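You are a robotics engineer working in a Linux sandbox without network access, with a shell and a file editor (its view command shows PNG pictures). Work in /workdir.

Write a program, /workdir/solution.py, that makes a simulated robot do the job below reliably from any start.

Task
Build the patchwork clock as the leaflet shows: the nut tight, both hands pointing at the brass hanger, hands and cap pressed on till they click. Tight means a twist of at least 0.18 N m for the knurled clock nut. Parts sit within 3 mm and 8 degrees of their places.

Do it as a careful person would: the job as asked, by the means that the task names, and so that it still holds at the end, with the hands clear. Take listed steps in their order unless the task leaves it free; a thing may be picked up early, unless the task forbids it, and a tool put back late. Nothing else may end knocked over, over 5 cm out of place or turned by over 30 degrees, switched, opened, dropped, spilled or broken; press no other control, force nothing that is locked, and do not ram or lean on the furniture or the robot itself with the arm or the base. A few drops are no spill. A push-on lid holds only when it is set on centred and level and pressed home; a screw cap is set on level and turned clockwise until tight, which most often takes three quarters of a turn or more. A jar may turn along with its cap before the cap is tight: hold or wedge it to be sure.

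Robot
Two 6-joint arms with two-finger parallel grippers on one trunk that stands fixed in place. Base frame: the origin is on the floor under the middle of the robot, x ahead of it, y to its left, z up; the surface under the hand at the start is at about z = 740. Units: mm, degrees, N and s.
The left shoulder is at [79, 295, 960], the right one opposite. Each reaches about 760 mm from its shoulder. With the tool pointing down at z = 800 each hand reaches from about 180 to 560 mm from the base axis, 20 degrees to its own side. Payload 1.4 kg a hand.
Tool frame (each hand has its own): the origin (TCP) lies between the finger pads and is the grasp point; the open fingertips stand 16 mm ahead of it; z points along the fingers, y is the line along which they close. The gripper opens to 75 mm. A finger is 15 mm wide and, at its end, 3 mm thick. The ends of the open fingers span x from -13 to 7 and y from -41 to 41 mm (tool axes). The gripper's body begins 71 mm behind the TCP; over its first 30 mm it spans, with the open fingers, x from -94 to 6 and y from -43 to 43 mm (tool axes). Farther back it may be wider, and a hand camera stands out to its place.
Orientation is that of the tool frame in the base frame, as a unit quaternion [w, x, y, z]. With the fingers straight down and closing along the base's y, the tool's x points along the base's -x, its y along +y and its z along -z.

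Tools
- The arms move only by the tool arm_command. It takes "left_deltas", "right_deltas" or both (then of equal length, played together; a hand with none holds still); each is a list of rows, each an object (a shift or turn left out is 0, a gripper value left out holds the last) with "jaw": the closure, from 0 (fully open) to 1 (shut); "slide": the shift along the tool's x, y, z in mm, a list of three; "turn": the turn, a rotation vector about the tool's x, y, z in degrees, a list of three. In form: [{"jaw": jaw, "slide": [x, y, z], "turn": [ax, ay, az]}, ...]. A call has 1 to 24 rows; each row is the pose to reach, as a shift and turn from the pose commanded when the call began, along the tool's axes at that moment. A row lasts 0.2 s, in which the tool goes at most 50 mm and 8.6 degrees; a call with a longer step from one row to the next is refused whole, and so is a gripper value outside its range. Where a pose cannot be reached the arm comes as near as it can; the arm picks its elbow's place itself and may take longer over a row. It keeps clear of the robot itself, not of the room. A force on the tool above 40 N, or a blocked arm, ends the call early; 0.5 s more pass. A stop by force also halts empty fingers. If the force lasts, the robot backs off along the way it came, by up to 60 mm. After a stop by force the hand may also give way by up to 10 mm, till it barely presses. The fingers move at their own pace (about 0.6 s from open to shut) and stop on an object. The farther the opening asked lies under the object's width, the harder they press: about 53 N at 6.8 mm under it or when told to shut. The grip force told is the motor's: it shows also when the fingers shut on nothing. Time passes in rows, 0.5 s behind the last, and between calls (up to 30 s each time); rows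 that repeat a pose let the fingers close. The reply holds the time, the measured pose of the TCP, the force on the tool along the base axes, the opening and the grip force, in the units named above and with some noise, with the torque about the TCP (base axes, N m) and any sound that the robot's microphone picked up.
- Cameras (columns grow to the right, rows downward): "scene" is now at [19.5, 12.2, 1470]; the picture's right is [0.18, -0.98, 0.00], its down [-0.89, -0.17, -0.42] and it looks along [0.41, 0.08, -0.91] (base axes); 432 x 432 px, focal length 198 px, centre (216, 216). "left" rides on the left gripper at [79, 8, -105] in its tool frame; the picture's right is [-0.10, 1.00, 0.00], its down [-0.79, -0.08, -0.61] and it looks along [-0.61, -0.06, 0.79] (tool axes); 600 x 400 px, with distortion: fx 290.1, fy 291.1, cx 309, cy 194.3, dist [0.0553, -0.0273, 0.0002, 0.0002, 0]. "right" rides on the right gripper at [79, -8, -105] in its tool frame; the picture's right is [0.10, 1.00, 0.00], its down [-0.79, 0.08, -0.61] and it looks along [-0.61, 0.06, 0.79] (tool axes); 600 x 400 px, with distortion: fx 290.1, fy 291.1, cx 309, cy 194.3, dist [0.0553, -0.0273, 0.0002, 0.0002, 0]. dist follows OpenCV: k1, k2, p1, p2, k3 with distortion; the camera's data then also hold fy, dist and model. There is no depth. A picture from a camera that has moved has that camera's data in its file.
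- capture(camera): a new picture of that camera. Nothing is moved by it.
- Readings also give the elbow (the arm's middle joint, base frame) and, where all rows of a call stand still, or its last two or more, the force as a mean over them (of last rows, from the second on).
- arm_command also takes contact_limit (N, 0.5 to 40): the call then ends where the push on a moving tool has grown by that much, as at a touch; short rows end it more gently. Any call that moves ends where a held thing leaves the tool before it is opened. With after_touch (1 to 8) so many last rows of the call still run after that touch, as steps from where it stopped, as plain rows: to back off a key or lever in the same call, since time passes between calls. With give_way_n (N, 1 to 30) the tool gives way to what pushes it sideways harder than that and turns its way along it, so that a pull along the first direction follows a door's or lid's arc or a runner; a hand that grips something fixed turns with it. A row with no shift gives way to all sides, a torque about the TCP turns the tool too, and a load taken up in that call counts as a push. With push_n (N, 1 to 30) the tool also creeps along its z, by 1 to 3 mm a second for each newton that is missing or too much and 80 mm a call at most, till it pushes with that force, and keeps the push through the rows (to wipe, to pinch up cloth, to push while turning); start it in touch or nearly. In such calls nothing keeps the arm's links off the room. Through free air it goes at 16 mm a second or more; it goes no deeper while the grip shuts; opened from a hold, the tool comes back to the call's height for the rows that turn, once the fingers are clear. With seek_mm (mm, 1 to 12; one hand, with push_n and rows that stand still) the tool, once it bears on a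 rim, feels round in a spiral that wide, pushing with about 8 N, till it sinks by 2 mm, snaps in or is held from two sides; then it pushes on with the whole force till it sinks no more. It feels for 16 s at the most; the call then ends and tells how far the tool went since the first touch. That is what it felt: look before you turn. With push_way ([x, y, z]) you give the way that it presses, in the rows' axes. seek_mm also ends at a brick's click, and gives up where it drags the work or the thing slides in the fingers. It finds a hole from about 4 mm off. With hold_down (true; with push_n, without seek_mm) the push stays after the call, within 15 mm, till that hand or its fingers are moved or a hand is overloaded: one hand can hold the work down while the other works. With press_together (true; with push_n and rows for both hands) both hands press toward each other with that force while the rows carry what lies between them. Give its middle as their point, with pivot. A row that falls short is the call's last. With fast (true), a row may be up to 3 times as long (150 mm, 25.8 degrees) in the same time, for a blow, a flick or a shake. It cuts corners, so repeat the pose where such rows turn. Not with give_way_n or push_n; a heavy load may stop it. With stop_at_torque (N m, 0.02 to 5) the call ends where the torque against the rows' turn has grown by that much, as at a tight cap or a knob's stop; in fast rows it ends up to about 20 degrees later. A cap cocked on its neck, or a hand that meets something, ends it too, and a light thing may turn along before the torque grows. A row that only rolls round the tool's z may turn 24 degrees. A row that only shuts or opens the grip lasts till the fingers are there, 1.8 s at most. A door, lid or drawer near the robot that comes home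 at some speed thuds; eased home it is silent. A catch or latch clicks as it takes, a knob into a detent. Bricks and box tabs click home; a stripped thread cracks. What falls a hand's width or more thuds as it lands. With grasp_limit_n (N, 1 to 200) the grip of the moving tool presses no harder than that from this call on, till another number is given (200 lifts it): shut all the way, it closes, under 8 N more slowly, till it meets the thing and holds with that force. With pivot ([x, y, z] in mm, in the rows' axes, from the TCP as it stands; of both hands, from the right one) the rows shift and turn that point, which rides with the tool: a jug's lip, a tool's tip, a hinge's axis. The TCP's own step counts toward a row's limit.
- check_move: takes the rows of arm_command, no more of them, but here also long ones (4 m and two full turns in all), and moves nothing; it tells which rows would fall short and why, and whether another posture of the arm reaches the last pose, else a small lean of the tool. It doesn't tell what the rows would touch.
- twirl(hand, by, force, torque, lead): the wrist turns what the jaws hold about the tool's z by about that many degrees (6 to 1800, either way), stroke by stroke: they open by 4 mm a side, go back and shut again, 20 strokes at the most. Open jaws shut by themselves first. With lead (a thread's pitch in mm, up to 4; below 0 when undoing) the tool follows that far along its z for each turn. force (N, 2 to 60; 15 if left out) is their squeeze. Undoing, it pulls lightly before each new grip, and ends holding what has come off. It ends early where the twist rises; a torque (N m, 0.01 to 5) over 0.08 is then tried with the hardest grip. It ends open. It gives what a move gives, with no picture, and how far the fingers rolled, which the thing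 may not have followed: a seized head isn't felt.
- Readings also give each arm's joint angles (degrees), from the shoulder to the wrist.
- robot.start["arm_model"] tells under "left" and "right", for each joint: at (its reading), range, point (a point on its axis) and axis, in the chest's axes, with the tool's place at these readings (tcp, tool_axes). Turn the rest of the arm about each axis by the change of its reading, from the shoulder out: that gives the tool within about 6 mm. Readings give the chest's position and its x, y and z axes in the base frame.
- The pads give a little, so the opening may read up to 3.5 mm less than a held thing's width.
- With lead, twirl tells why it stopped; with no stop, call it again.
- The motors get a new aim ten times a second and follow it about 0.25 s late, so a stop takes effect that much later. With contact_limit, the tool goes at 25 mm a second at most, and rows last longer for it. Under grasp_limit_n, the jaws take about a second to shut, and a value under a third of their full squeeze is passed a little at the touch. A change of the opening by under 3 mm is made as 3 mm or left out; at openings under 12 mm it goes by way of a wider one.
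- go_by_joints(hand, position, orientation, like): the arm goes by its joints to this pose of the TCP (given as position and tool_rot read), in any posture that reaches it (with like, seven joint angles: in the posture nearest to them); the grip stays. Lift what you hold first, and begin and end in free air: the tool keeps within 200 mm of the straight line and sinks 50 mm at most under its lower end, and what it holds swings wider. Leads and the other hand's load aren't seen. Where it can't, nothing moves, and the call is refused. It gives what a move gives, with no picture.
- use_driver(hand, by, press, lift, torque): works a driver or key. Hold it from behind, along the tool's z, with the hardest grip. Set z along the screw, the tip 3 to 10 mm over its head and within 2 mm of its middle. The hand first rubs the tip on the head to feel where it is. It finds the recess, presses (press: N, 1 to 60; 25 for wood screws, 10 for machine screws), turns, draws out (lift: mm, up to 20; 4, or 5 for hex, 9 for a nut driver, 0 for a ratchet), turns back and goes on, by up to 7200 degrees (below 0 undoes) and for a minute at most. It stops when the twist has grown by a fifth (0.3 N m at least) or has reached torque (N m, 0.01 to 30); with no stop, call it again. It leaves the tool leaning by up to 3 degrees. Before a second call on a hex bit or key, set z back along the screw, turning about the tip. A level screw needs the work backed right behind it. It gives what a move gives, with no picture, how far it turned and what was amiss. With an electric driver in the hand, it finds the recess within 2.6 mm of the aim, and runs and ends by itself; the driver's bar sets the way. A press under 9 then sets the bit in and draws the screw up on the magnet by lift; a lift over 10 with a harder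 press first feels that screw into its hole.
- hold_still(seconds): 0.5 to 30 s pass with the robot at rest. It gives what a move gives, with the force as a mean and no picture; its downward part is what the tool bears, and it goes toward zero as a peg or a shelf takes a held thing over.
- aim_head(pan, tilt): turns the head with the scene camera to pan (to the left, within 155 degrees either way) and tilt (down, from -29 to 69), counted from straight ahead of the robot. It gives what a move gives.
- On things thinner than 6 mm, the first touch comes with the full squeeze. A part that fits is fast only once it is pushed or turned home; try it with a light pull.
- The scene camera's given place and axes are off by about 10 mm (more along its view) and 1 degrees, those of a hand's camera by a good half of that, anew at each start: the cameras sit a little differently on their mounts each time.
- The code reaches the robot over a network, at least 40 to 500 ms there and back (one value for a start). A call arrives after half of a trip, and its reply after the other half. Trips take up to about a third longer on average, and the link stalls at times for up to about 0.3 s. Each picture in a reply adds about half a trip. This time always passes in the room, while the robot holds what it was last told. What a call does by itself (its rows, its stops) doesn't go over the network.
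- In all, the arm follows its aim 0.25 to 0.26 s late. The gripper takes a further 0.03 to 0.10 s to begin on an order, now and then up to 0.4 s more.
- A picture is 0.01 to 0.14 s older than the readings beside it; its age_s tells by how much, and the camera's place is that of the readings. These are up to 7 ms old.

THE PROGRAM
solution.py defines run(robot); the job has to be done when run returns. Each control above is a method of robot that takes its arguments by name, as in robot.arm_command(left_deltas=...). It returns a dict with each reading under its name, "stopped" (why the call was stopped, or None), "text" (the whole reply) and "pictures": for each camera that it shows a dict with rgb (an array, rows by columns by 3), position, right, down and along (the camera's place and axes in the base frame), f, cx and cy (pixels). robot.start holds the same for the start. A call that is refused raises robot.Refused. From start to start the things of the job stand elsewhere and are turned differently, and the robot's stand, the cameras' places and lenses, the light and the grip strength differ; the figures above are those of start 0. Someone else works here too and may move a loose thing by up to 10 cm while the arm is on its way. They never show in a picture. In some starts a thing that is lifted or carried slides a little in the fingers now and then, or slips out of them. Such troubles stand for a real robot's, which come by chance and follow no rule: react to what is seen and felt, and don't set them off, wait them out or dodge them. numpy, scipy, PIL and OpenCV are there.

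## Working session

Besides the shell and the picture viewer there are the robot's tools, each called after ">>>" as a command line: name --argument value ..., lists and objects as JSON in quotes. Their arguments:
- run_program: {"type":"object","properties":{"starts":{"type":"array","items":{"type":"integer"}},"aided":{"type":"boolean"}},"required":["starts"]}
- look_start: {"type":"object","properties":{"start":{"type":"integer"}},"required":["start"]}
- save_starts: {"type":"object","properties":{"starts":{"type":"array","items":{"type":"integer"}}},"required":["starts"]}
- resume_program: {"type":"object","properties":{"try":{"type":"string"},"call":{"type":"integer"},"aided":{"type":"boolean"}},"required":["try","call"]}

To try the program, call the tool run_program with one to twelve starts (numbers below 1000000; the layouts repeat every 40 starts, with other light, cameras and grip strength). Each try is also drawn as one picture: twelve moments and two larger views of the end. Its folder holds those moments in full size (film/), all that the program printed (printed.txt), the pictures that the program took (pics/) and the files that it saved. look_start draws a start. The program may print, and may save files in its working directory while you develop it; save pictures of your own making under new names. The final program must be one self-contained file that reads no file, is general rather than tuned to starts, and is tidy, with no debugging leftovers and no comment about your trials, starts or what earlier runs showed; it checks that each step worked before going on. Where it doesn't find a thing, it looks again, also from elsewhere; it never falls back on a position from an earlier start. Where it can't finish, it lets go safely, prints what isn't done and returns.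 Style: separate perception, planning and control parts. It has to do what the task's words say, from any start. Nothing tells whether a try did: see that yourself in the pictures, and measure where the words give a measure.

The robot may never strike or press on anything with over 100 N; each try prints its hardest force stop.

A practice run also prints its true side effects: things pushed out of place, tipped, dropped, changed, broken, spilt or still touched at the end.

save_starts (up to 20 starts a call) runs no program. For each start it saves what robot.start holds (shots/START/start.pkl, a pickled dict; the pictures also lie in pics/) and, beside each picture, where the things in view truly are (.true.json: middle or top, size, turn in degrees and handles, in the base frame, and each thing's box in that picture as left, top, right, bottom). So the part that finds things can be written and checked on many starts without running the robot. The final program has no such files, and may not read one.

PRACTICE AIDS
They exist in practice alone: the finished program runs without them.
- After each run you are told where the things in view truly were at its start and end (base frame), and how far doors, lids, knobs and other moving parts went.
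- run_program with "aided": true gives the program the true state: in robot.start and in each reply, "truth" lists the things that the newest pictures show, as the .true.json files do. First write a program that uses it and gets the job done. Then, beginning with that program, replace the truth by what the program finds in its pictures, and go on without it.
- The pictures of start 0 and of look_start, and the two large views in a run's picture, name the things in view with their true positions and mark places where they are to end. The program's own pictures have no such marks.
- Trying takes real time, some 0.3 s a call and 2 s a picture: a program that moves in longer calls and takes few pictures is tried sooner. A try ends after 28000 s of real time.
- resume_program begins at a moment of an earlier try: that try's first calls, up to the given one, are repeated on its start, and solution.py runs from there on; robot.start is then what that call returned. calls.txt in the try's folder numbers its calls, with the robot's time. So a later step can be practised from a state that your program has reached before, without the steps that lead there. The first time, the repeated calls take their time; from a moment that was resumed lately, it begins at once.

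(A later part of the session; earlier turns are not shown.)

```bash
cd /workdir; cat src/e_control.py
```

```text
# ======================================================================== control


class Trouble(Exception):
    """A step did not go as planned."""


class Moved(Trouble):
    """A loose part is not where it was seen."""


class Arm:
    """One arm, driven joint by joint so that friction and springiness can be made up for."""

    FRICTION = np.array([0.4, 1.1, 0.85, 0.7, 0.7, 0.62])       # degrees by which each joint trails its command
    STIFFNESS = np.array([80.0, 80, 80, 10, 10, 10])            # N m per radian
    LEAST_STEP = np.array([0.55, 0.7, 0.8, 0.65, 0.6, 0.6])     # the least by which each is sure to break loose
    PLAY = 0.12                                                 # degrees lost between a motor and its link
    BASE, SHOULDER, PITCH = TRIMMERS = [0, 1, 3]                # the joints that make the fine moves

    def __init__(self, robot, side):
        self.robot, self.side, self.kin = robot, side, Kinematics(side)
        self.note(robot.start)
        picture = robot.start["pictures"][side]
        axes = nearest_rotation(np.column_stack([picture["right"], picture["down"], picture["along"]]))
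        self.mount = self.kin.forward(self.reading).inverse() @ Pose(picture["position"], axes)
        self.white = table_colour(picture["rgb"])
        self.command = self.reading.copy()
        self.in_step = False                                    # whether self.command is known to be the robot's
        self.way = np.zeros(6)                                  # the way each joint was last driven
        self.bias = np.zeros(6)                                 # command less reading where a joint is slack
        self.lag = self.FRICTION.copy()                         # how far beyond that it trails after a steady move
        self.step_lag = self.FRICTION - 0.05                    # and after a short step
        self.sounds = ""

    def note(self, reply):
        """Takes the readings of a reply; the joint angles are refined by the finer reading of the tool's pose."""
        side, kin = self.side, self.kin
        q = kin.joints_from_reading(reply[side + "_joint angles"])
        error = kin.forward(q).step_to(Pose(reply[side + "_position"], from_quaternion(reply[side + "_tool_rot"])))
        weight = np.repeat([10.0, 20.0], 3)
        rows = np.vstack([kin.jacobian(q) * weight[:, None], 25 * np.eye(6)])
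        self.reading = q + np.linalg.lstsq(rows, np.r_[error * weight, np.zeros(6)], rcond=None)[0]
        self.opening = float(np.clip(reply[side + "_grip_width"], 0, FULL_OPENING))
        self.force = np.array(reply.get(side + "_mean force", reply[side + "_wrist_force"]))
        self.torque = np.array(reply[side + "_ft_torque"])

    @property
    def q(self):
        return self.reading + self.kin.offsets

    @property
    def tool(self):
        return self.kin.forward(self.q)

    @property
    def slack(self):
        """The command under which no joint pushes either way."""
        return self.reading + self.bias

    def look(self):
        picture = self.robot.capture(camera=self.side)["pictures"][self.side]
        return View(picture, self.reading, self.tool, self.mount, self.opening, self.white)

    @staticmethod
    def row(change):
        return {"slide": change.p.tolist(), "turn": to_rotvec(change.R).tolist()}

    def send(self, commands, jaw=None, **options):
        """Plays joint commands as rows of tool poses."""
        kin, rows, last = self.kin, [], self.command
        for command in np.clip(commands, kin.low - [0, 0, 4, 1, 1, 1], kin.high + 1):
            step = kin.forward(last).step_to(kin.forward(command))
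            count = int(max(np.linalg.norm(step[:3]) / 42, np.linalg.norm(step[3:]) / 7.5,
                            (abs(command - last) / [8, 8, 8, 6, 6, 8]).max())) + 1
            rows += list(np.linspace(last, command, count + 1)[1:])
            last = command
        for first in range(0, len(rows), 24):
            origin = kin.forward(self.command).inverse()
            deltas = [self.row(origin @ kin.forward(row)) for row in rows[first:first + 24]]
            if jaw is not None:
                deltas[0]["jaw"] = float(jaw)
            reply = self.robot.arm_command(**{self.side + "_deltas": deltas}, **options)
            self.note(reply)
            self.sounds += reply["text"]
            self.command = rows[first:first + 24][-1]
            if reply["stopped"]:
                self.command, self.way, self.in_step = self.slack, np.zeros(6), False
                raise Trouble(f"the {self.side} arm stopped: {reply['stopped']}")

    def can_reach(self, tools, opening):
        """Asks the robot whether its body leaves the way clear to these poses, coming from farther out."""
        origin = self.kin.forward(self.command).inverse()
        way = [Pose([340, tools[0].p[1], 900], tools[0].R), *tools]
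        rows = [self.row(origin @ self.kin.forward(self.kin.inverse(tool) - self.kin.offsets)) for tool in way]
        rows[0]["jaw"] = 1 - opening / FULL_OPENING
        return "robot's body" not in self.robot.check_move(**{self.side + "_deltas": rows})["text"]

    def get_in_step(self):
        """Gives the arm an absolute command for where it stands, so that its command is known again."""
        command = np.clip(self.slack, self.kin.low + 1, self.kin.high - 1)
        pose = self.kin.forward(command)
        self.note(self.robot.go_by_joints(hand=self.side, position=pose.p.tolist(), orientation=to_quaternion(pose.R),
                                          like=self.kin.reading_from_joints(command)))
        self.command, self.way, self.in_step = command, np.zeros(6), True

    def lead(self, path):
        """Commands, a row for each joint waypoint, that lead each joint by its friction and the wrist by a row."""
        at, command, commands = self.reading, self.command, []
        for goal in np.array(path) - self.kin.offsets:
            moves = abs(goal - at) > 0.08
            self.way = np.where(moves, np.sign(goal - at), self.way)
            at = np.where(moves, goal, at)
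            command = np.where(moves, goal + self.bias + self.way * self.lag, command)
            commands.append(command)
        commands = np.array(commands[:1] + commands)
        commands[0, :3] = self.command[:3]
        commands[:-1, 3:] = commands[1:, 3:]
        return list(commands)

    def learn(self, lag, error, gain):
        """Shares the error of each driven joint out between its bias and its lag."""
        self.bias += gain / 2 * error
        lag[:] = np.clip(lag + gain / 2 * self.way * error, 0.5 * self.FRICTION, 1.5 * self.FRICTION)

    def follow(self, path, rest=3, jaw=None):
        before, commands = self.reading, self.lead(path)
        self.send(commands + commands[-1:] * rest, jaw)
        if rest >= 3:
            error = np.clip(self.command - self.slack - self.way * self.lag, -0.5, 0.5)
            self.learn(self.lag, error * ((self.reading - before) * self.way > 0.5), 0.4)

    def line(self, goal, step=5.0, rest=3):
        """Takes the tool straight to a pose, by so many millimetres a row."""
        start = self.tool
        change = start.step_to(goal)
        turns = self.kin.nearest(goal, FINGERTIP) - self.q
        count = int(max(np.linalg.norm(change[:3]), 4 * abs(turns[:5]).max(), abs(turns[5])) / step) + 1
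        self.follow([self.kin.nearest(start.nudged(change * share), FINGERTIP)
                     for share in np.linspace(0, 1, count + 1)[1:]], rest)

    def relax(self):
        self.send([self.slack] * 2)
        self.way = np.zeros(6)

    def rise(self, height, rest=3):
        """Lets go of any push and goes straight up, gently at first."""
        start = self.tool
        heights = [h for h in (1, 2.5, 5, 8) if h < height] + list(np.arange(12, height, 7)) + [height]
        path = [self.kin.nearest(start.raised(h), FINGERTIP) for h in heights]
        self.relax()
        self.follow(path, rest)

    def step(self, turns, ways):
        """Turns joints a little, each arriving the given way, if need be after backing off. The rest stay slack."""
        slack, goal = self.slack, self.reading + turns
        run_up = np.maximum(self.LEAST_STEP - turns * ways, 0)
        backs = (run_up > 0) & (ways != 0)
        backs[self.SHOULDER] &= ways[self.SHOULDER] > 0
        away = slack - backs * ways * (np.maximum(run_up, self.LEAST_STEP) + self.lag)
        there = slack + turns + ways * self.step_lag
        self.send([away] * (2 if backs.any() else 1) + [there] * 4 + [slack + turns])
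        self.way = ways
        self.learn(self.step_lag, np.clip(goal - self.reading, -0.3, 0.3) * abs(ways), 0.4)

    def trims(self, point, place):
        """The turns of the trimming joints that take a point on the tool to a place, and the shift by each degree."""
        here, turns = self.tool(point), np.zeros(6)
        rates = self.kin.jacobian(self.q, here)[:3]
        turns[self.TRIMMERS] = np.linalg.solve(rates[:, self.TRIMMERS], place - here)
        return turns, rates

    def misses(self, point, place):
        """For each joint, its share in how far a point on the tool would miss a place if the shoulder lowered it."""
        turns, rates = self.trims(point, place)
        lowering = rates[:, self.SHOULDER] / rates[2, self.SHOULDER]
        return abs(turns) * np.linalg.norm(rates - np.outer(lowering, rates[2]), axis=0)

    def poise(self, point, place, gaps, tolerance, retreat=UP):
        """Hovers so that the shoulder alone will land a point of the tool on a place.

        gaps: the least and the greatest height over it; retreat: the way in which there is room to back off.
        """
        for _ in range(14):
            turns, rates = self.trims(point, place)
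            drop = -rates[2, self.SHOULDER]
            gap, ways = turns[self.SHOULDER] * drop, np.zeros(6)
            if gaps[0] <= gap <= gaps[1]:
                ways = np.where(np.asarray(retreat) @ rates > 0, -1.0, 1.0) * (self.misses(point, place) > tolerance)
                if not ways.any():
                    return
            else:
                turns[self.SHOULDER] -= np.mean(gaps) / drop
                ways[self.SHOULDER] = np.sign(turns[self.SHOULDER])
            self.step(turns * abs(ways), ways)

    def sink(self, point, height):
        """Lowers a point on the tool to a height, or against what stops it, by the shoulder alone."""
        here, start = self.tool(point), self.slack
        self.way = np.eye(6)[self.SHOULDER]
        start += self.way * self.lag
        goal = start + self.way * (height - here[2]) / self.kin.jacobian(self.q, here)[2, self.SHOULDER]
        self.send(list(np.linspace(start, goal, int(abs(height - here[2]) / 3) + 2)) + [goal] * 2)

    def wind_up(self, point, force, torque=(0, 0, 0), q=None):
        """By how much each joint's command must lead for a point on the tool to push (N) and twist (N m) so hard."""
        q = self.q if q is None else q
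        J = self.kin.jacobian(q, self.kin.forward(q)(point))
        return np.degrees((np.degrees(J[:3].T @ force) / 1000 + J[3:].T @ torque) / self.STIFFNESS)

    def ease_to(self, goal, rows=3):
        self.send(list(np.linspace(self.command, goal, rows + 1)[1:]) + [goal] * 2)

    def drag(self, point, shift, pull):
        """Slides a point of the tool over what it rests on, pressing lightly, against a friction of so many N."""
        turns, _ = self.trims(point, self.tool(point) + shift)
        self.way = np.sign(turns)
        self.way[self.SHOULDER] = -1 if turns[self.SHOULDER] < -0.15 else 1
        turns[[self.BASE, self.PITCH]] += self.PLAY * self.way[[self.BASE, self.PITCH]]
        spring = self.wind_up(point, pull * shift / np.linalg.norm(shift) - 2.0 * UP)
        self.ease_to(self.slack + turns + spring + self.way * self.lag)

    def press(self, point, force, torque=(0, 0, 0), rows=3):
        spring = self.wind_up(point, force, torque)
        self.way = np.sign(spring) * (abs(spring) > 0.3)
        self.ease_to(self.slack + spring + np.clip(spring, -self.FRICTION, self.FRICTION) * [0, 1, 1, 0, 0, 0], rows)

    def twist(self, point, angle, push=0.0, shift=np.zeros(3), **options):
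        """Turns the tool about the upright through a point on it, while that point pushes down or shifts."""
        start, axis = self.tool, Pose(self.tool(point))
        path = [self.kin.nearest(axis @ level_pose(shift * min(4 * share, 1), angle * share) @ axis.inverse() @ start, point)
                for share in np.linspace(0, 1, int(abs(angle) / 7) + 2)[1:]]
        commands = [command + self.wind_up(point, -push * UP, q=q) for command, q in zip(self.lead(path), [self.q] + path)]
        self.send(commands + commands[-1:] * 2, **options)

    def open(self, opening):
        self.send([self.command] * 2, 1 - min(opening, FULL_OPENING) / FULL_OPENING)

    def squeeze(self, force):
        self.send([self.command] * 4, 1, grasp_limit_n=force)
```

```bash
cd /workdir; sed -n 1,270p src/f_task.py
```

```text
# ======================================================================== the job


class Hold:
    """A part in the fingers: its pose on the tool, and how surely its height there is known."""

    def __init__(self, arm, part, grip, pose, height_spread):
        self.arm, self.part, self.kind, self.grip = arm, part, part.kind, grip
        self.pose = self.expected = pose
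        self.height_spread, self.width, self.agreement = height_spread, arm.opening, 0.0

    @property
    def is_empty(self):
        return self.arm.opening < 0.55 * self.width

    @property
    def where(self):
        return self.arm.tool @ self.pose

    def tool_for(self, pose):
        return pose @ self.pose.inverse()

    def fit(self, view, start, spread, reaches):
        start = view.tool @ start
        closing, up = view.tool.R[:, 1], start.R[:, 2]
        axes = nearest_rotation(np.column_stack([np.cross(closing, up), closing, up]))
        return fit_part(view, self.kind, start, spread, (), reaches, axes)

    def measure(self, view):
        """Refits the part in the fingers, allowing for its having slid."""
        spin = 0.1 if self.kind.is_round else 4
        fit = self.fit(view, self.expected, [1.5, 0.6, self.height_spread, 0.7, 1.5, spin], (4, 3, 2))
        if fit.agreement < max(0.8 * self.agreement, 0.5):
            starts = [Pose([x, 0, z]) @ self.pose for x in (-5, 0, 5) for z in (0, 5)]
            slid = max((self.fit(view, start, [4, 0.6, 3, 2, 8, 2 * spin], (9, 5, 3, 2)) for start in starts),
                       key=lambda f: f.agreement)
            if slid.agreement > fit.agreement + 0.1:
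                fit, self.expected, self.height_spread = slid, view.tool.inverse() @ slid.pose, 1.5
        if fit.agreement < 0.35:
            raise Trouble(f"the {self.kind.name} does not show in the fingers")
        self.pose, self.agreement = view.tool.inverse() @ fit.pose, max(fit.agreement, 0.9 * self.agreement)


class Builder:
    """Builds the clock step by step, checking each step in the hand cameras' pictures."""

    def __init__(self, robot):
        self.arms = [Arm(robot, side) for side in ("left", "right")]
        self.scene = Scene()
        self.hold = None
        self.haven = None               # where the held part can be put back
        self.last_seen = None           # where to begin looking for a part that has gone missing

    # ---------------------------------------------------------------- moving about

    def travel(self, arm, tool, opening=None):
        load = [filled(self.hold.pose(s), 3) for s in self.hold.kind.solids] if self.hold else []
        if not arm.in_step:
            arm.get_in_step()
        jaw = None if opening is None else 1 - opening / FULL_OPENING
        arm.follow(air_path(self.scene, arm, tool, load), jaw=jaw)

    def park(self, arm):
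        home = Pose([250, -380 * arm.kin.sign, 930], TOOL_DOWN)
        if np.linalg.norm(arm.tool.p - home.p) > 25:
            self.travel(arm, home, FULL_OPENING)

    def use(self, arm):
        for other in self.arms:
            if other is not arm:
                self.park(other)

    # ---------------------------------------------------------------- finding things

    def look_at(self, arm, target, distance):
        poses = view_poses(self.scene, arm, np.array(target, float), distance, 860)
        if not poses:
            return None
        self.use(arm)
        self.travel(arm, poses[0][0], FULL_OPENING)
        return arm.look()

    def sweep(self, arm, shift=0.0):
        """Pictures of this arm's half of the table."""
        targets = [(x, 420) for x in (220, 350, 490, 660)] + [(x, 120) for x in (660, 490, 350, 220)]
        views = [self.look_at(arm, [x + shift, -arm.kin.sign * (y + shift), TABLE_HEIGHT], max(340, x - 200))
                 for x, y in targets]
        return [view for view in views if view]

    def take_stock(self):
        """Looks over the table, calibrates both arms on the plate and lists the parts."""
        scene, views = self.scene, {}
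        for arm in self.arms:
            views[arm] = self.sweep(arm)
            arm.white = np.median([table_colour(view.raw) for view in views[arm]], axis=0)
            arm.mount = fit_fingers(views[arm][:3], arm.mount)
            views[arm] = [View(v.picture, v.reading, v.tool, arm.mount, v.opening, arm.white) for v in views[arm]]
        found = [find_plate(view, [450, 0], 320) for arm in self.arms for view in views[arm]]
        if not any(found):
            raise Trouble("the plate is nowhere to be seen")
        scene.plate = max(filter(None, found), key=lambda fit: fit.points).pose
        for arm in self.arms[::-1]:
            self.use(arm)
            poses = [pose for distance in (260, 330, 420, 500)
                     for pose in view_poses(scene, arm, scene.level_plate.p, distance, 870)[:25]]
            for tool in varied(poses, 6, lambda tool, q: q * [2, 1, 1, 1, 1.5, 0.5]):
                self.travel(arm, tool)
                views[arm].append(arm.look())
        self.calibrate(views)
        self.list_parts([view for arm in self.arms for view in views[arm]], KINDS)
        scene.spread = np.float32([part.pose.p[:2] for part in scene.loose] + list(scene.plate(PLATE_DISC)[:, :2]))

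    def calibrate(self, views):
        scene, sightings = self.scene, []
        for arm in self.arms:
            for view in views[arm]:
                fit = find_plate(view, scene.plate.p, 60)
                if fit and fit.agreement > 0.6 and fit.visible > 0.5:
                    hours = round(wrap(scene.plate.yaw - fit.pose.yaw) / 30)
                    fit.pose = fit.pose @ level_pose([0, 0, 0], 30 * hours)
                    sightings.append((arm, view, fit))
        offsets, plate = calibrate(self.arms, sightings, scene.plate)
        hanger = sum(hanger_votes(view, fit.pose) for _, view, fit in sightings).argmax()
        scene.plate = plate @ Pose(R=PETAL_SEATS[hanger].R)
        for arm, found in zip(self.arms, offsets):
            arm.kin.offsets = found
            for view in views[arm]:
                view.place(arm.kin.forward(view.reading + found), arm.mount)

    def list_parts(self, views, kinds):
        """Adds the likeliest sightings of these kinds to the loose parts, as many as are missing."""
        scene = self.scene
        for kind, pose in gather_sightings(views, kinds, scene.level_plate, scene.plate_solids()):
            if scene.missing(kind) and all(flat_distance(pose.p, part.pose.p) > 20 for part in scene.loose):
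                scene.loose.append(Part(kind, pose))

    def look_around(self, target, count=3):
        """Pictures of a place from several sides."""
        for arm in sorted(self.arms, key=lambda arm: flat_distance(arm.kin.base, target)):
            poses = [pose for distance in (270, 340, 430)
                     for pose in view_poses(self.scene, arm, target, distance, 860)[:30]]
            if len(poses) > 3:
                self.use(arm)
                views = []
                for tool in varied(poses, count, lambda tool, q: tool.R @ SIGHT_LINE):
                    self.travel(arm, tool, FULL_OPENING)
                    views.append(arm.look())
                return views
        return []

    def inspect(self, kind, place):
        """Looks closely around a place for missing parts of a kind, however they lie."""
        scene, views = self.scene, self.look_around(place)
        for pose in find_strays(views, kind, scene.alike(kind))[:scene.missing(kind)]:
            pose = right_side_up(views, kind, pose, UP if self.last_seen is None else self.last_seen.R[:, 2])
            if pose.tilt < 20 and pose(kind.middle)[2] < TABLE_HEIGHT + kind.height / 2 + 3.5:
                pose = level_pose([*pose.p[:2], TABLE_HEIGHT], pose.yaw)
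            seats = [seat for seat in scene.free_seats(kind) if kind.is_petal
                     and np.linalg.norm(scene.plate(seat.p) - pose.p) < 7 and self.shows_seated(views, kind, seat)]
            if seats:
                scene.built.append((kind, seats[0]))
            else:
                scene.loose.append(Part(kind, pose))
        self.list_parts(views, [kind])

    def search(self, kind):
        """Finds the missing parts of a kind: where something was last lost, on the plate, or anywhere else."""
        scene = self.scene
        for place in (self.last_seen, scene.level_plate):
            if scene.missing(kind) and place is not None:
                self.inspect(kind, np.array([*place.p[:2], TABLE_HEIGHT + 15]))
        self.last_seen = None
        for shift, arm in itertools.product((0, 45), self.arms):
            if scene.missing(kind):
                views = self.sweep(arm, shift)
                self.list_parts(views, [kind])
                for pose in find_strays(views, kind, scene.alike(kind))[:3]:
                    if scene.missing(kind):
                        self.inspect(kind, pose.p)
        if not any(part.kind is kind for part in scene.loose) and scene.free_seats(kind):
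            raise Trouble(f"the {kind.name} is nowhere to be seen")

    def review_plate(self):
        """Finds the plate anew and strikes off the petals that no longer sit on it."""
        scene = self.scene
        for _ in range(2):
            views = self.look_around(scene.level_plate.p)
            fits = [find_plate(view, scene.plate.p, 130, scene.built) for view in views]
            if not any(fits):
                continue
            before, scene.plate = scene.plate, max(filter(None, fits), key=lambda fit: fit.points).pose
            if flat_distance(before.p, scene.plate.p) < 30:
                scene.built = [(kind, seat) for kind, seat in scene.built
                               if not kind.is_petal or self.shows_seated(views, kind, seat)]
                return
        raise Trouble("the plate is nowhere to be seen")

    def shows_seated(self, views, kind, seat):
        for view in views:
            fit = fit_plate(view, self.scene.level_plate, [5, 5, 4, 0.5, 0.5, 1.5], self.scene.built, (), (12, 6, 3, 2))
            if fit.agreement > 0.5 and self.is_seated(view, fit.pose, kind, seat):
                return True
        return False

    def sight_part(self, arm, part):
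        """Finds a part from the pose in which the arm hovers over it."""
        view, known = arm.look(), part.pose
        self.last_seen = known
        if part.on_table:
            fits = find_parts(view, part.kind, TABLE_HEIGHT, lambda p: flat_distance(p, known.p) < 130)
            fits = [fit for fit in fits if all(flat_distance(fit.pose.p, other.pose.p) > 20
                                               for other in self.scene.loose if other is not part)]
        else:
            fits = [fit_part(view, part.kind, known, [6, 6, 2, 5, 5, 6], (), (10, 6, 3, 2))]
            fits = [fit for fit in fits if fit.agreement > 0.35]
        if not fits:
            self.scene.loose.remove(part)
            raise Moved(f"the {part.kind.name} is no longer there")
        pose = min(fits, key=lambda fit: flat_distance(fit.pose.p, known.p)).pose
        if not part.on_table:
            return pose
        part.pose = level_pose([*pose.p[:2], TABLE_HEIGHT], known.yaw if part.kind.is_round else pose.yaw)
        if flat_distance(pose.p, known.p) > 15 or abs(wrap(part.pose.yaw - known.yaw)) > 8:
            raise Moved(f"the {part.kind.name} has moved")
        return Pose(pose.p, part.pose.R)

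    def sight_plate(self, view, near=False):
        """Refits the plate as this arm sees it now."""
        scene = self.scene
        others = self.hold.kind.at(view.tool @ self.hold.pose) if self.hold else []
        fits = []
        if near:
            fits.append(fit_plate(view, scene.plate, [2, 2, 1.5, 0.3, 0.3, 0.5], scene.built, others, (5, 3, 2)))
        if not fits or fits[0].agreement < 0.7:
            fits.append(fit_plate(view, scene.level_plate, [5, 5, 4, 0.5, 0.5, 1.5], scene.built, others, (12, 6, 3, 2)))
        fit = max(fits, key=lambda fit: fit.agreement)
        if fit.agreement < 0.5 or fit.points < 40:
            raise Trouble("the plate is not where it was")
        scene.plate = fit.pose

    def observe(self, near=True):
        """One picture for both the held part and the plate."""
        view = self.hold.arm.look()
        self.hold.measure(view)
        self.sight_plate(view, near)
        return view

    # ---------------------------------------------------------------- taking up and setting down

    def straddle(self, arm, kind, pose, on_part, tips):
        """Lands the open fingertips on the table, centred on a small part, and gives that part's pose."""
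        for _ in range(3):
            goal = (pose @ on_part).raised(-tips)(FINGERTIP)
            arm.poise(FINGERTIP, goal, (1.0, 5.0), 0.7)
            arm.sink(FINGERTIP, goal[2] - 4)
            view = arm.look()
            table = arm.tool(np.vstack(finger_points(PAD_OUTLINE, arm.opening)))[:, 2].min()
            start = Pose(view.on_plane(view.project(pose.p), table)[0], pose.R)
            fit = fit_part(view, kind, start, [2, 2, 0.1, 0.3, 0.3, 0.1 if kind.is_round else 2], (), (5, 3, 2))
            pose = fit.pose if fit.agreement > 0.45 else start
            miss = arm.tool.inverse()((pose @ on_part).raised(-tips)(FINGERTIP))
            if abs(miss[0]) < 1.2:
                break
        return pose

    def pick(self, part, stance):
        arm, grip, kind = stance.arm, stance.grip, part.kind
        on_part = part.pose.inverse() @ stance.tool
```

```bash
cd /workdir; sed -n 270,520p src/f_task.py; cat harness.py
```

```text
        on_part = part.pose.inverse() @ stance.tool
        self.use(arm)
        self.travel(arm, stance.hover, grip.opening)
        pose = self.sight_part(arm, part)
        tool = pose @ on_part
        away = UP - tool.R[:, 1] * tool.R[2, 1]
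        rise = np.vstack(kind.at(pose))[:, 2].max() + 6 - tool(PAD_OUTLINE)[:, 2].min()
        arm.line(tool.shifted(away * max(rise, kind.height + 4)), 7)
        fit = fit_part(arm.look(), kind, pose, [3, 3, kind.depth_spread, 0.3, 0.3, 0.1 if kind.is_round else 3], (), (8, 4, 2))
        if fit.visible > 0.5:
            if fit.agreement < (0.45 if part.on_table else 0.25):
                raise Moved(f"the {kind.name} has moved")
            pose = fit.pose
        tool = pose @ on_part
        arm.line(tool.shifted(6 * away), 3)
        self.scene.loose.remove(part)
        by_touch = part.on_table and not kind.is_petal
        if by_touch:
            pose = self.straddle(arm, kind, pose, on_part, grip.tips)
        else:
            arm.poise(FINGERTIP, tool(FINGERTIP), (-1.0, 1.0), 1.0)
        arm.squeeze(20 if kind.is_petal or kind is MEDALLION else 200)
        if not grip.span - (5 if grip.exact else 22) < arm.opening < grip.span + (2 if grip.exact else 12):
            raise Trouble(f"the fingers missed the {kind.name}")
        held = arm.tool.inverse() @ pose
        held.p[1] = on_part.inverse().p[1]
        self.hold = Hold(arm, part, grip, held, 0.25 if by_touch else 1.0)
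        if fit.visible > 0.8 and part.on_table:
            self.hold.measure(arm.look())
            self.hold.expected = self.hold.pose
        arm.rise(24, 1)

    def release(self, gap=8.0):
        hold, self.hold = self.hold, None
        self.last_seen = hold.where
        hold.arm.relax()
        hold.arm.open(hold.width + gap)
        hold.arm.rise(HOVER)

    def set_down(self, pose, blindly=False):
        """Puts the held part on the table. Unless it was seen to sit well in the fingers, it must be found anew."""
        hold, arm = self.hold, self.hold.arm
        self.travel(arm, hold.tool_for(pose.raised(24)))
        if not blindly:
            hold.measure(arm.look())
        arm.line(hold.tool_for(pose.raised(5 if blindly else 3)))
        arm.sink(hold.pose.p, pose.p[2] - 5)
        if not blindly:
            self.scene.loose.append(Part(hold.kind, level_pose([*hold.where.p[:2], TABLE_HEIGHT], hold.where.yaw)))
        self.release(12)

    # ---------------------------------------------------------------- fitting parts

    def enter(self, mouth, point, clearance, span):
        """Rests the held part on the rim of a mouth and slides it to and fro, until a point of it sinks in."""
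        hold, arm, scene = self.hold, self.hold.arm, self.scene
        search, pull, start, end = Search(clearance), 1.2, None, None

        def offset():
            return scene.plate.inverse()(hold.where(point)) - mouth(point)

        arm.sink(hold.pose(point), scene.plate(mouth(point))[2] - 4)
        for _ in range(24):
            if offset()[2] > -2.8:
                self.observe()
            here = offset()
            if here[2] < -1.4:
                return
            if start is not None and max(start[2], here[2]) < 1.5:
                search.rule_out(start, here)
                shortfall = (end - here)[:2] @ (end - start)[:2] / flat_distance(end, start)
                pull = np.clip(pull + 0.15 * shortfall, 0.4, 2.6)
            handy = scene.plate.R.T @ np.cross(UP, hold.where(point) - arm.kin.base)
            start, end = here, search.next_stroke(here, handy / np.linalg.norm(handy), span)
            arm.drag(hold.pose(point), scene.plate.R[:, :2] @ (end - start)[:2], pull)
        raise Trouble(f"the {hold.kind.name} does not go in")

    def fit_petal(self, seat, stance):
        hold, arm, scene = self.hold, self.hold.arm, self.scene
        held_seat = scene.level_plate.inverse() @ stance.pose
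        slot = np.array([-6.8 if held_seat.tilt > 1 else 3.7, 0, 0])
        mouth = held_seat.raised(RIB_HEIGHT - held_seat(slot)[2])
        neighbours = [other for _, other in scene.built if flat_distance(other.p, seat.p) < 30]
        aside = sum((seat.p - other.p) / 20 + 2.5 * seat.R[:, 0] for other in neighbours)
        self.travel(arm, hold.tool_for((scene.plate @ mouth.shifted(aside)).raised(18)))
        self.observe(near=False)
        arm.line(hold.tool_for(scene.plate @ mouth.shifted(aside).raised(2.5)), 4)
        self.enter(mouth, slot, 0.4, 2.0)
        arm.sink(hold.pose(slot), scene.plate(seat(slot))[2] - 3)
        self.release(6)
        view = arm.look()
        scene.built.append((hold.kind, seat))
        self.sight_plate(view, near=True)
        if not self.is_seated(view, scene.plate, hold.kind, seat):
            raise Trouble(f"the {hold.kind.name} does not seem to sit on its rib")

    def thread_on(self, stance):
        """Brings the held part over the shaft and down over each of the steps that its hole fits."""
        hold, arm, scene = self.hold, self.hold.arm, self.scene
        turn, middle = scene.level_plate.R.T @ stance.pose.R, np.zeros(3)
        self.travel(arm, hold.tool_for(scene.plate @ Pose(UP * (SHAFT_HEIGHT + 14), turn)))
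        self.observe(near=False)
        arm.line(hold.tool_for(scene.plate @ Pose(UP * (SHAFT_HEIGHT + 3), turn)), 3)
        self.observe()
        steps = [(hold.kind.hole - radius, top) for radius, top in SHAFT_STEPS if radius < hold.kind.hole]
        self.lower_to(next(top for clearance, top in steps if clearance < 1.8) + 1.5)
        for clearance, top in steps:
            if self.height_held() > top + 4:
                self.lower_to(top + 1.5)
            if self.height_held() > top - 1:
                self.enter(Pose(UP * top, turn), middle, max(clearance, 0.35), 1.8)

    def lower_to(self, height):
        """Takes the held part slowly down along the shaft."""
        hold = self.hold
        hold.arm.line(hold.arm.tool.shifted(self.scene.plate(UP * height) - hold.where.p), 1.6)

    def fit_on_shaft(self, seat, stance):
        hold, arm, scene = self.hold, self.hold.arm, self.scene
        self.thread_on(stance)
        self.experiment(seat, stance)

    def grip_nut(self, stance):
        """Centres the open fingers on the nut on the shaft and shuts them; gives the nut's middle on the tool."""
        arm, scene = stance.arm, self.scene
        self.sight_plate(arm.look(), near=True)
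        middle = stance.grip.tool.inverse().p
        arm.poise(middle, scene.plate(UP * (SEATS[NUT][0].p[2] + 2.5)), (-1.2, 1.2), 1.0)
        arm.squeeze(200)
        if abs(arm.opening - 2 * NUT.radius + 1.5) > 3:
            raise Trouble("the fingers missed the nut")
        return middle

    def screw_down(self):
        """Turns the nut stroke by stroke until it bears on the medallion."""
        scene = self.scene
        stance, stroke = plan_strokes(scene, self.arms)
        arm = stance.arm
        self.use(arm)
        start = scene.level_plate.inverse() @ stance.tool
        self.travel(arm, (scene.plate @ start).raised(HOVER), 40)
        self.sight_plate(arm.look())
        arm.line((scene.plate @ start).raised(2), 4)
        for _ in range(3000 // stroke):
            middle = self.grip_nut(stance)
            try:
                arm.twist(middle, -stroke, 14, stop_at_torque=0.12)
            except Trouble:
                arm.get_in_step()
                return arm, middle
            arm.relax()
            arm.open(40)
            arm.twist(middle, stroke, shift=scene.plate(start(middle)) + UP - arm.tool(middle))
        raise Trouble("the nut does not go tight")

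    def height_held(self):
        return (self.scene.plate.inverse() @ self.hold.where).p[2]

    def is_seated(self, view, plate, kind, seat):
        pose = plate @ seat
        nearer = [solid for other, place in self.scene.built for solid in other.at(plate @ place)
                  if np.linalg.norm(plate(place.p) - view.camera.p) < np.linalg.norm(pose.p - view.camera.p) - 1]
        fit = fit_part(view, kind, pose, [1.5, 1.5, 3, 4, 4, 3], nearer, (8, 4, 2))
        off = pose.inverse() @ fit.pose
        return fit.agreement > 0.5 and np.linalg.norm(off.p) < 2.2 and off.tilt < 4

    def plan(self, kind, seats):
        """The best next carry that the robot's own body is not in the way of."""
        scene = self.scene
        while True:
            plan = plan_carry(scene, self.arms, [part for part in scene.loose if part.kind is kind], seats)
            if plan is None:
                raise Trouble(f"the {kind.name} is out of reach")
            self.use(plan.start.arm)
            blocked = [s for s in (plan.start, plan.end) if s.cramp
                       and not s.arm.can_reach([s.hover, s.tool.raised(18), s.tool.shifted([-4, 0, -3])], s.grip.opening)]
            if not blocked:
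                return plan
            scene.blocked += blocked

    def carry(self, kind):
        """Takes a part of this kind to its seat, or to a place from which that can be done."""
        if self.scene.missing(kind):
            self.search(kind)
            if not self.scene.free_seats(kind):
                return
        plan = self.plan(kind, self.scene.free_seats(kind))
        self.haven = plan.start.pose if plan.part.on_table else plan.end.pose
        self.pick(plan.part, plan.start)
        if plan.seat is None:
            self.set_down(plan.end.pose, blindly=not plan.part.on_table)
        elif kind.is_petal:
            self.fit_petal(plan.seat, plan.end)
        else:
            self.fit_on_shaft(plan.seat, plan.end)

    def free_hands(self):
        """Backs both hands out of whatever they were doing; a part still held goes back onto the table."""
        for arm in self.arms:
            if not arm.in_step:
                arm.get_in_step()
            hold = self.hold if self.hold and self.hold.arm is arm else None
            if hold and not hold.is_empty:
                arm.rise(max(FACE_HEIGHT + SHAFT_HEIGHT + 8 - hold.where.p[2], 10) if not hold.kind.is_petal else 15)
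                self.set_down(self.haven, blindly=True)
            elif hold:
                self.last_seen, self.hold = hold.where, None
            if arm.tool(FINGERTIP)[2] < FACE_HEIGHT + SHAFT_HEIGHT + 10:
                if arm.opening < FULL_OPENING - 5:
                    arm.open(arm.opening + 6)
                arm.rise(HOVER)

    def build(self):
        """Works on the first unfinished step until all are done, sorting things out after each setback."""
        setbacks, disturbed = dict.fromkeys(KINDS, 0), False
        while True:
            kind = next((kind for kind in KINDS if self.scene.free_seats(kind)), None)
            if kind is None or not kind.is_petal:
                return
            try:
                if disturbed:
                    self.free_hands()
                    self.review_plate()
                    disturbed = False
                else:
                    self.carry(kind)
            except Trouble as trouble:
                print(f"{trouble}; trying again")
                disturbed = disturbed or not isinstance(trouble, Moved)
                setbacks[kind] += 1
                if setbacks[kind] > 5:
                    raise


def run(robot):
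    builder = Builder(robot)
    builder.take_stock()
    builder.build()


# ======================================================================== DEV HARNESS
import pickle, io, base64, time, functools, traceback, re, os, zlib
np.set_printoptions(precision=2, suppress=True, linewidth=220)
LOGF = None
def log(*a):
    global LOGF
    if LOGF is None: LOGF = open('log.txt', 'w')
    print(f'[{SPY.n} {SPY.clock:.0f}s]', *a, file=LOGF); LOGF.flush()
class Spy:
    def __init__(s, robot, n=0):
        s.truth = []
        s.robot, s.start, s.Refused, s.n, s.pics, s.clock = robot, robot.start, robot.Refused, n, 0, 0
        s.f = open('replies.pkl', 'wb'); s.keep(('start', {}, robot.start)); s.last = robot.start
    def keep(s, item):
        name, kw, r = item
        r = dict(r); r['pictures'] = {c: {**p, 'rgb': cv2.imencode('.png', p['rgb'], [cv2.IMWRITE_PNG_COMPRESSION, 1])[1]} for c, p in r.get('pictures', {}).items()}
        pickle.dump((s.n, name, kw, r), s.f); s.f.flush()
    def __getattr__(s, name):
        f = getattr(s.robot, name)
        def call(**kw):
            try: r = f(**kw)
            except s.Refused as e:
                log('REFUSED', name, e); raise
            s.n += 1; s.clock = r.get('clock', s.clock); s.keep((name, kw, r)); s.last = r
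            if r.get('truth'): s.truth = r['truth']
            extra = [l for l in r['text'].splitlines() if not re.match(r'^(clock|left_|right_|chest|head pan|pictures?\b|\w+ joints allow)', l.strip()) and l.strip()]
            if name != 'capture' and (extra or r['stopped']): log('  TEXT', name, r['stopped'], ' | '.join(extra)[:400])
            return r
        return call
def _shared():
    d = {}
    for i, k in enumerate(KINDS):
        d['K%d' % i] = k
        for j, g in enumerate(GRIPS[k]): d['G%d_%d' % (i, j)] = g
        for j, g in enumerate(PINCHES[k]): d['P%d_%d' % (i, j)] = g
    for i, s in enumerate(PETAL_SEATS): d['S%d' % i] = s
    for k, s in globals().get('SEATS', {}).items():
        for j, t in enumerate(s):
            if not k.is_petal: d['T%s%d' % (k.name, j)] = t
    return d
def dump_state(b):
    ids = {id(v): k for k, v in _shared().items()}; ids[id(SPY)] = 'robot'
    for k, v in globals().items():
        if isinstance(v, type) and v.__module__ == Pose.__module__: ids[id(v)] = 'C' + k
    class P(pickle.Pickler):
        def persistent_id(s, o): return ids.get(id(o))
    f = io.BytesIO(); P(f, 2).dump(b); return f.getvalue()
def load_state(data, robot=None):
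    d = _shared(); d['robot'] = robot
    class U(pickle.Unpickler):
        def persistent_load(s, k): return globals()[k[1:]] if k[0] == 'C' else d[k]
    return U(io.BytesIO(data)).load()
def checkpoint(b, tag=''):
    open('state_%d.pkl' % SPY.n, 'wb').write(dump_state(b)); log('CHECKPOINT', SPY.n, tag)
def wrap_(owner, name, before=None, after=None):
    g = globals(); f = g.get(name) if owner is None else getattr(g.get(owner), name, None)
    if f is None: return
    @functools.wraps(f)
    def w(*a, **k):
        c = before(*a, **k) if before else None
        try: r = f(*a, **k)
        except Trouble as e:
            if not getattr(e, 'told', 0): e.told = 1; log('TROUBLE in', name, e)
            raise
        if after: after(r, c, *a, **k)
        return r
    if owner is None: g[name] = w
    else: setattr(g[owner], name, w)
def pz(p): return f'{p.p} rv{to_rotvec(p.R)}'
def fz(f): return f'ag {f.agreement:.2f} n {f.points} vis {f.visible:.2f}'
def install():
    for line in HOOKS: line()
HOOKS = []
```

```bash
cd /workdir; sed -n 1,300p src/c_perception.py
```

```text
# ======================================================================== perception

# colour: hue, hue tolerance, least saturation, least and greatest value, all relative to the bare table
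COLOURS = {"red": (0, 10, 0.36, 0.10, 9), "yellow": (51, 12, 0.42, 0.25, 9), "green": (116, 32, 0.26, 0.05, 9),
           "blue": (221, 20, 0.20, 0.10, 9), "purple": (269, 22, 0.22, 0.10, 9), "pink": (336, 14, 0.13, 0.15, 9),
           "brass": (35, 12, 0.55, 0.08, 1.2), "orange": (19, 10, 0.45, 0.08, 9), "wood": (39, 17, 0.14, 0.35, 9),
           "cream": (48, 28, 0.045, 0.80, 9)}


def ramp(x, middle, width):
    return np.clip((x - middle) / width + 0.5, 0, 1)


def sample(image, uv):
    uv = np.asarray(uv, np.float32)
    return cv2.remap(image, uv[..., 0], uv[..., 1], cv2.INTER_LINEAR, borderMode=cv2.BORDER_REPLICATE)


def fill_hulls(outlines, shape):
    out = np.zeros(shape, np.uint8)
    for uv in outlines:
        cv2.fillConvexPoly(out, cv2.convexHull(np.round(np.clip(uv, -3000, 3000) * 8).astype(np.int32)), 1, shift=3)
    return out


def table_colour(rgb, guess=None):
    """The colour of the bare table: the commonest light grey in the picture."""
    pixels = rgb[:260:4, ::4].reshape(-1, 3).astype(float) + 1
    white = np.ones(3) if guess is None else guess / guess.mean()
    for tolerance in ((0.22, 0.10, 0.05) if guess is None else (0.07,)):
        balanced = pixels / white
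        grey = pixels[(np.ptp(balanced, axis=1) < tolerance * balanced.max(1)) & (balanced.min(1) > 75)]
        if len(grey) < 150:
            return np.full(3, 190.0) if guess is None else guess
        colour = np.median(grey, axis=0)
        white = colour / colour.mean()
    return colour


class View:
    """A hand camera's picture, with the joint readings and the poses of the tool and the camera."""

    def __init__(self, picture, reading, tool, mount, opening, white):
        self.fx, self.fy = picture["f"], picture.get("fy", picture["f"])
        self.cx, self.cy = picture["cx"], picture["cy"]
        self.dist = np.array(picture.get("dist", np.zeros(5)), float)
        self.picture, self.raw = picture, picture["rgb"]
        self.size = np.array(self.raw.shape[1::-1])
        self.reading, self.opening = reading, opening
        self.place(tool, mount)
        level = table_colour(self.raw, white).mean() / white.mean()
        self.rgb = (self.raw / (white * level)).astype(np.float32)
        self.hsv = cv2.cvtColor(cv2.GaussianBlur(self.rgb, (0, 0), 0.6), cv2.COLOR_RGB2HSV)

    def place(self, tool, mount):
        self.tool, self.camera = tool, tool @ mount
        columns, rows = (np.arange(1.5, size, 4) for size in self.size)
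        spots = self.on_plane(np.stack(np.meshgrid(columns, rows), -1), PLATFORM_CORNER[2])
        platform = (spots[:, 0] < PLATFORM_CORNER[0] + 3) & (abs(spots[:, 1]) < PLATFORM_CORNER[1])
        self.platform = cv2.resize(platform.reshape(len(rows), -1).astype(np.uint8), self.raw.shape[1::-1]) > 0

    def local(self, points):
        return (np.asarray(points, float) - self.camera.p) @ self.camera.R

    def lens(self, X):
        """Pixels of points given in the camera's axes."""
        depth = np.maximum(X[..., 2], 5.0)
        x, y = X[..., 0] / depth, X[..., 1] / depth
        r2 = np.minimum(x * x + y * y, 2.2)
        k1, k2, p1, p2, k3 = self.dist
        gain = 1 + r2 * (k1 + r2 * (k2 + r2 * k3))
        return np.stack([self.fx * (x * gain + 2 * p1 * x * y + p2 * (r2 + 2 * x * x)) + self.cx,
                         self.fy * (y * gain + p1 * (r2 + 2 * y * y) + 2 * p2 * x * y) + self.cy], -1)

    def project(self, points):
        return self.lens(self.local(points))

    def rays(self, uv):
        matrix = np.array([[self.fx, 0, self.cx], [0, self.fy, self.cy], [0, 0, 1]])
        flat = cv2.undistortPoints(np.asarray(uv, float).reshape(-1, 1, 2), matrix, self.dist).reshape(-1, 2)
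        return np.c_[flat, np.ones(len(flat))] @ self.camera.R.T

    def on_plane(self, uv, height):
        """Where the rays of these pixels meet a level plane; far away for rays that miss it."""
        rays = self.rays(uv)
        return self.camera.p + rays * ((height - self.camera.p[2]) / np.minimum(rays[:, 2:], -0.02))

    def inside(self, uv, border=4):
        return np.all((uv > border) & (uv < self.size - 1 - border), axis=-1)

    def mask(self, solids, grow=0):
        """The pixels that convex solids, given in the room's frame, cover."""
        out = fill_hulls([self.project(solid) for solid in solids], self.raw.shape[:2])
        if grow:
            out = cv2.dilate(out, cv2.getStructuringElement(cv2.MORPH_ELLIPSE, (2 * grow + 1,) * 2))
        return out > 0

    def hidden(self, solids=(), grow=3):
        """The pixels behind the robot's platform, the gripper or the given solids."""
        return self.platform | self.mask([self.tool(s) for s in gripper_solids(self.opening)] + list(solids), grow)

    def covered(self, mask, uv):
        ij = np.clip(np.round(uv).astype(int), 0, self.size - 1)
        return mask[ij[..., 1], ij[..., 0]]

    def likeness(self, colour):
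        """For each pixel, from 0 to 1, how much it looks like this colour."""
        hue, saturation, value = np.moveaxis(self.hsv, 2, 0)
        if colour == "black":
            return (1 - ramp(value, 0.48, 0.3)) * (1 - ramp(saturation * value, 0.13, 0.08))
        if colour == "dark":
            return 1 - ramp(value, 0.66, 0.5)
        centre, tolerance, least, darkest, lightest = COLOURS[colour]
        like = ramp(tolerance - abs(wrap(hue - centre)), 0, 0.6 * tolerance) * ramp(saturation, least, 0.7 * least)
        like *= ramp(value, darkest, 0.1) * (1 - ramp(value, lightest, 0.2))
        if colour == "cream":
            like *= 1 - ramp(saturation, 0.25, 0.06)
        return like


def outline_samples(view, solid, pose, spacing):
    """Points along a convex solid's outline in the picture: in its own frame, as pixels, and outward normals."""
    X = view.local(pose(solid))
    flat = X[:, :2] / np.maximum(X[:, 2:], 5.0) * view.fx
    corners = cv2.convexHull(flat.astype(np.float32), returnPoints=False, clockwise=False).ravel()
    ring = np.r_[corners, corners[0]]
    run = np.r_[0, np.cumsum(np.linalg.norm(np.diff(flat[ring], axis=0), axis=1))]
    at = np.linspace(0, run[-1], int(np.clip(run[-1] / spacing, 8, 250)), endpoint=False) + 0.3
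    edge = np.clip(np.searchsorted(run, at) - 1, 0, len(corners) - 1)
    along = solid[ring[edge + 1]] - solid[ring[edge]]
    points = solid[ring[edge]] + along * ((at - run[edge]) / (np.diff(run)[edge] + 1e-9))[:, None]
    uv = view.project(pose(points))
    tangent = view.project(pose(points + 0.01 * along)) - uv
    tangent /= np.linalg.norm(tangent, axis=1, keepdims=True) + 1e-12
    return points, uv, np.c_[tangent[:, 1], -tangent[:, 0]]


def find_edges(view, likeness, uv, normals, reach):
    """How far along each normal the likeness ends (pixels), and whether it clearly does."""
    step = 0.25
    offsets = np.arange(-reach - 2, reach + 2 + step, step)
    path = uv[:, None] + normals[:, None] * offsets[None, :, None]
    like, colour = sample(likeness, path), sample(view.rgb, path)
    fall = like[:, :-16] - like[:, 16:]
    slope = np.linalg.norm(colour[:, 11:-5] - colour[:, 5:-11], axis=2)
    offsets = offsets[8:-8]
    best = (np.maximum(fall, 0) * slope * (1 - 0.3 * abs(offsets) / reach)).argmax(1)
    rows = np.arange(len(uv))
    peak = slope[rows, best]
    weight = np.maximum(slope - 0.6 * peak[:, None], 0) * (abs(offsets - offsets[best][:, None]) < 1.3)
    shift = (weight * offsets).sum(1) / (weight.sum(1) + 1e-9)
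    return shift, (fall[rows, best] > 0.3) & (peak > 0.04) & (best > 0) & (best < len(offsets) - 1)


class Feature:
    """A convex solid whose outline shows against a different colour, unless the given pixels hide it."""

    def __init__(self, solid, likeness, hidden, spacing=2.5):
        self.solid, self.likeness, self.hidden, self.spacing = solid, likeness, hidden, spacing


class Fit:
    """A fitted pose, the share of the visible outline that agrees with it, and how firmly it is fixed."""

    def __init__(self, pose, agreement=0.0, points=0, visible=0.0, information=None):
        self.pose, self.agreement, self.points, self.visible = pose, agreement, points, visible
        self.information = np.zeros((6, 6)) if information is None else information


def match_outlines(view, features_at, pose, reach):
    """Model points, the edge pixels found for them, their normals, and the counts in view and in all."""
    found, in_view, total = [], 0, 0
    for feature in features_at(pose):
        points, uv, normals = outline_samples(view, feature.solid, pose, feature.spacing)
        total += len(uv)
        keep = view.inside(uv) & ~view.covered(feature.hidden, uv)
        if not keep.any():
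            continue
        points, uv, normals = points[keep], uv[keep], normals[keep]
        in_view += len(uv)
        shift, clear = find_edges(view, feature.likeness, uv, normals, reach)
        edges = uv + normals * shift[:, None]
        clear &= ~view.covered(feature.hidden, edges)
        found.append(np.c_[points, edges, normals][clear])
    found = np.vstack(found) if found else np.zeros((0, 7))
    return found[:, :3], found[:, 3:5], found[:, 5:], in_view, total


def fit_outlines(view, features_at, start, spread, reaches=(6, 3, 2), axes=np.eye(3)):
    """Refines a pose until the features' outlines lie on the picture's edges.

    spread: how far it may lie from the start, as three shifts (mm) and three turns (degrees) along the axes.
    """
    pixel_noise = 0.7
    both = np.kron(np.eye(2), axes)
    stiffness = both @ np.diag(1 / np.square(spread)) @ both.T
    pose, fit = start, Fit(start)
    for reach in reaches:
        points, edges, normals, in_view, total = match_outlines(view, features_at, pose, reach)
        if len(points) < 6:
            return Fit(pose, visible=in_view / max(total, 1))

        def misfit(trial):
            return ((view.project(trial(points)) - edges) * normals).sum(1)

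        for scale in (reach / 2, reach / 3, reach / 4):
            error = misfit(pose)
            J = np.column_stack([(misfit(pose.nudged(0.02 * axis)) - error) / 0.02 for axis in np.eye(6)])
            weight = 1 / (1 + (error / scale) ** 2) / pixel_noise ** 2
            information = J.T @ (J * weight[:, None])
            pull = J.T @ (weight * error) + stiffness @ start.step_to(pose)
            pose = pose.nudged(-np.linalg.solve(information + stiffness, pull))
        agreeing = int((abs(misfit(pose)) < 0.9).sum())
        fit = Fit(pose, agreeing / in_view, agreeing, in_view / total, information)
    return fit


def part_features(view, kind, hidden):
    """A function that lists the outlines of a part at a given pose."""
    like = view.likeness(kind.colour)
    if kind is MEDALLION:
        like = np.maximum(like, ramp(view.hsv[..., 2], 1.0, 0.3) * (view.hsv[..., 1] < 0.25)).astype(np.float32)
        face = cylinder(kind.radius, kind.height, kind.height, 36)
        hole = cylinder(kind.hole, kind.height, kind.height, 16)
        return lambda pose: [Feature(face, like, hidden, 3.5), Feature(hole, 1 - like, hidden, 1.2)]

    def features_at(pose):
        if len(kind.solids) == 1:
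            return [Feature(kind.solids[0], like, hidden, 2.5 if kind.is_petal else 1.5)]
        hub, blade = kind.solids
        return [Feature(hub, like, hidden | view.mask([pose(blade)], 2), 1.2),
                Feature(blade, like, hidden | view.mask([pose(hub)], 2))]
    return features_at


def fit_part(view, kind, start, spread, behind=(), reaches=(6, 3, 2), axes=np.eye(3)):
    """Fits a part near a given pose; behind: solids that may hide some of it."""
    return fit_outlines(view, part_features(view, kind, view.hidden(behind, 2)), start, spread, reaches, axes)


def fit_plate(view, start, spread, built=(), others=(), reaches=(6, 3, 2)):
    """Fits the plate by its rim, hanger, bare ribs and seated petals.

    built: the kinds and seats of the parts on it; others: solids in the room that may hide some of it.
    """
    petals = [(kind, seat) for kind, seat in built if kind.is_petal]
    petals.sort(key=lambda petal: np.linalg.norm(start(petal[1].p) - view.camera.p))
    middle = SHAFT + [solid for kind, seat in built if not kind.is_petal for solid in kind.at(seat)]
    like = {colour: view.likeness(colour) for colour in {"wood", "dark", "brass"} | {k.colour for k, _ in petals}}

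    def features_at(pose):
        hidden = view.hidden([pose(solid) for solid in middle] + list(others))
        features = []
        for kind, seat in petals:
            features.append(Feature(seat(PETAL_BODY), like[kind.colour], hidden, 5))
            hidden = hidden | view.mask([pose(seat(PETAL_BODY))], 2)
        return features + [Feature(rib, like["dark"], hidden) for rib in RIBS] + [
            Feature(PLATE_DISC, like["wood"], hidden | view.mask([pose(HANGER)], 3), 5),
            Feature(HANGER, like["brass"], hidden | view.mask([pose(PLATE_DISC)], 3), 4)]
    return fit_outlines(view, features_at, start, spread, reaches)


def find_plate(view, around, reach, built=()):
    """Looks for the plate within reach of a point: a coloured disc on the bare table, then its turn."""
    cell, hidden = 4.0, view.hidden()
    steps = np.arange(-reach - 120, reach + 121, cell)
    grid = np.stack(np.meshgrid(around[0] + steps, around[1] + steps, [FACE_HEIGHT], indexing="ij"), -1)[:, :, 0]

    def evidence(image, points):
        uv = view.project(points)
        seen = view.inside(uv) & ~view.covered(hidden, uv)
        return (2 * sample(image, uv.reshape(-1, uv.shape[-2], 2)).reshape(seen.shape) - 1) * seen

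    radius = np.hypot(*np.meshgrid(*[np.arange(-120, 121, cell)] * 2))
    pattern = ((radius > 35) & (radius < 90)) - 1.3 * ((radius > 101) & (radius < 120))
    scores = cv2.matchTemplate(evidence(ramp(view.hsv[..., 1], 0.14, 0.08), grid).astype(np.float32),
                               pattern.astype(np.float32), cv2.TM_CCORR) / abs(pattern).sum()
    marks = [("brass", np.array([[x, y, -2] for x in (103, 110, 117) for y in (-7, 7)]))]
    for rib, seat in zip(RIBS, PETAL_SEATS):
        seated = [kind.colour for kind, place in built if place is seat]
        marks.append((seated[0], seat([[0, 0, 11], [15, 0, 11]])) if seated
                     else ("dark", seat([[-1, 0, 4], [9, 0, 4]])))
    like = {colour: cv2.GaussianBlur(view.likeness(colour), (0, 0), 1.5) for colour, _ in marks}
    shifts = np.array([[x, y, 0] for x in range(-9, 10, 3) for y in range(-9, 10, 3)])
    turns = np.array([rot_z(yaw) for yaw in range(0, 360, 3)])
    best = None
    for _ in range(3):
        row, column = np.unravel_index(scores.argmax(), scores.shape)
        if scores[row, column] < 0.25:
            break
        scores[max(row - 15, 0):row + 15, max(column - 15, 0):column + 15] = -1
        middles = grid[row + 30, column + 30] + shifts
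        votes = sum(evidence(like[colour], middles[:, None, None] + points @ turns.transpose(0, 2, 1)).sum(2)
                    for colour, points in marks)
        shift, turn = np.unravel_index(votes.argmax(), votes.shape)
        fit = fit_plate(view, Pose(middles[shift], turns[turn]), [20, 20, 20, 5, 5, 5], built, (), (8, 5, 3, 2))
        if fit.agreement > 0.55 and fit.visible > 0.3 and (best is None or fit.points > best.points):
            best = fit
    return best
```

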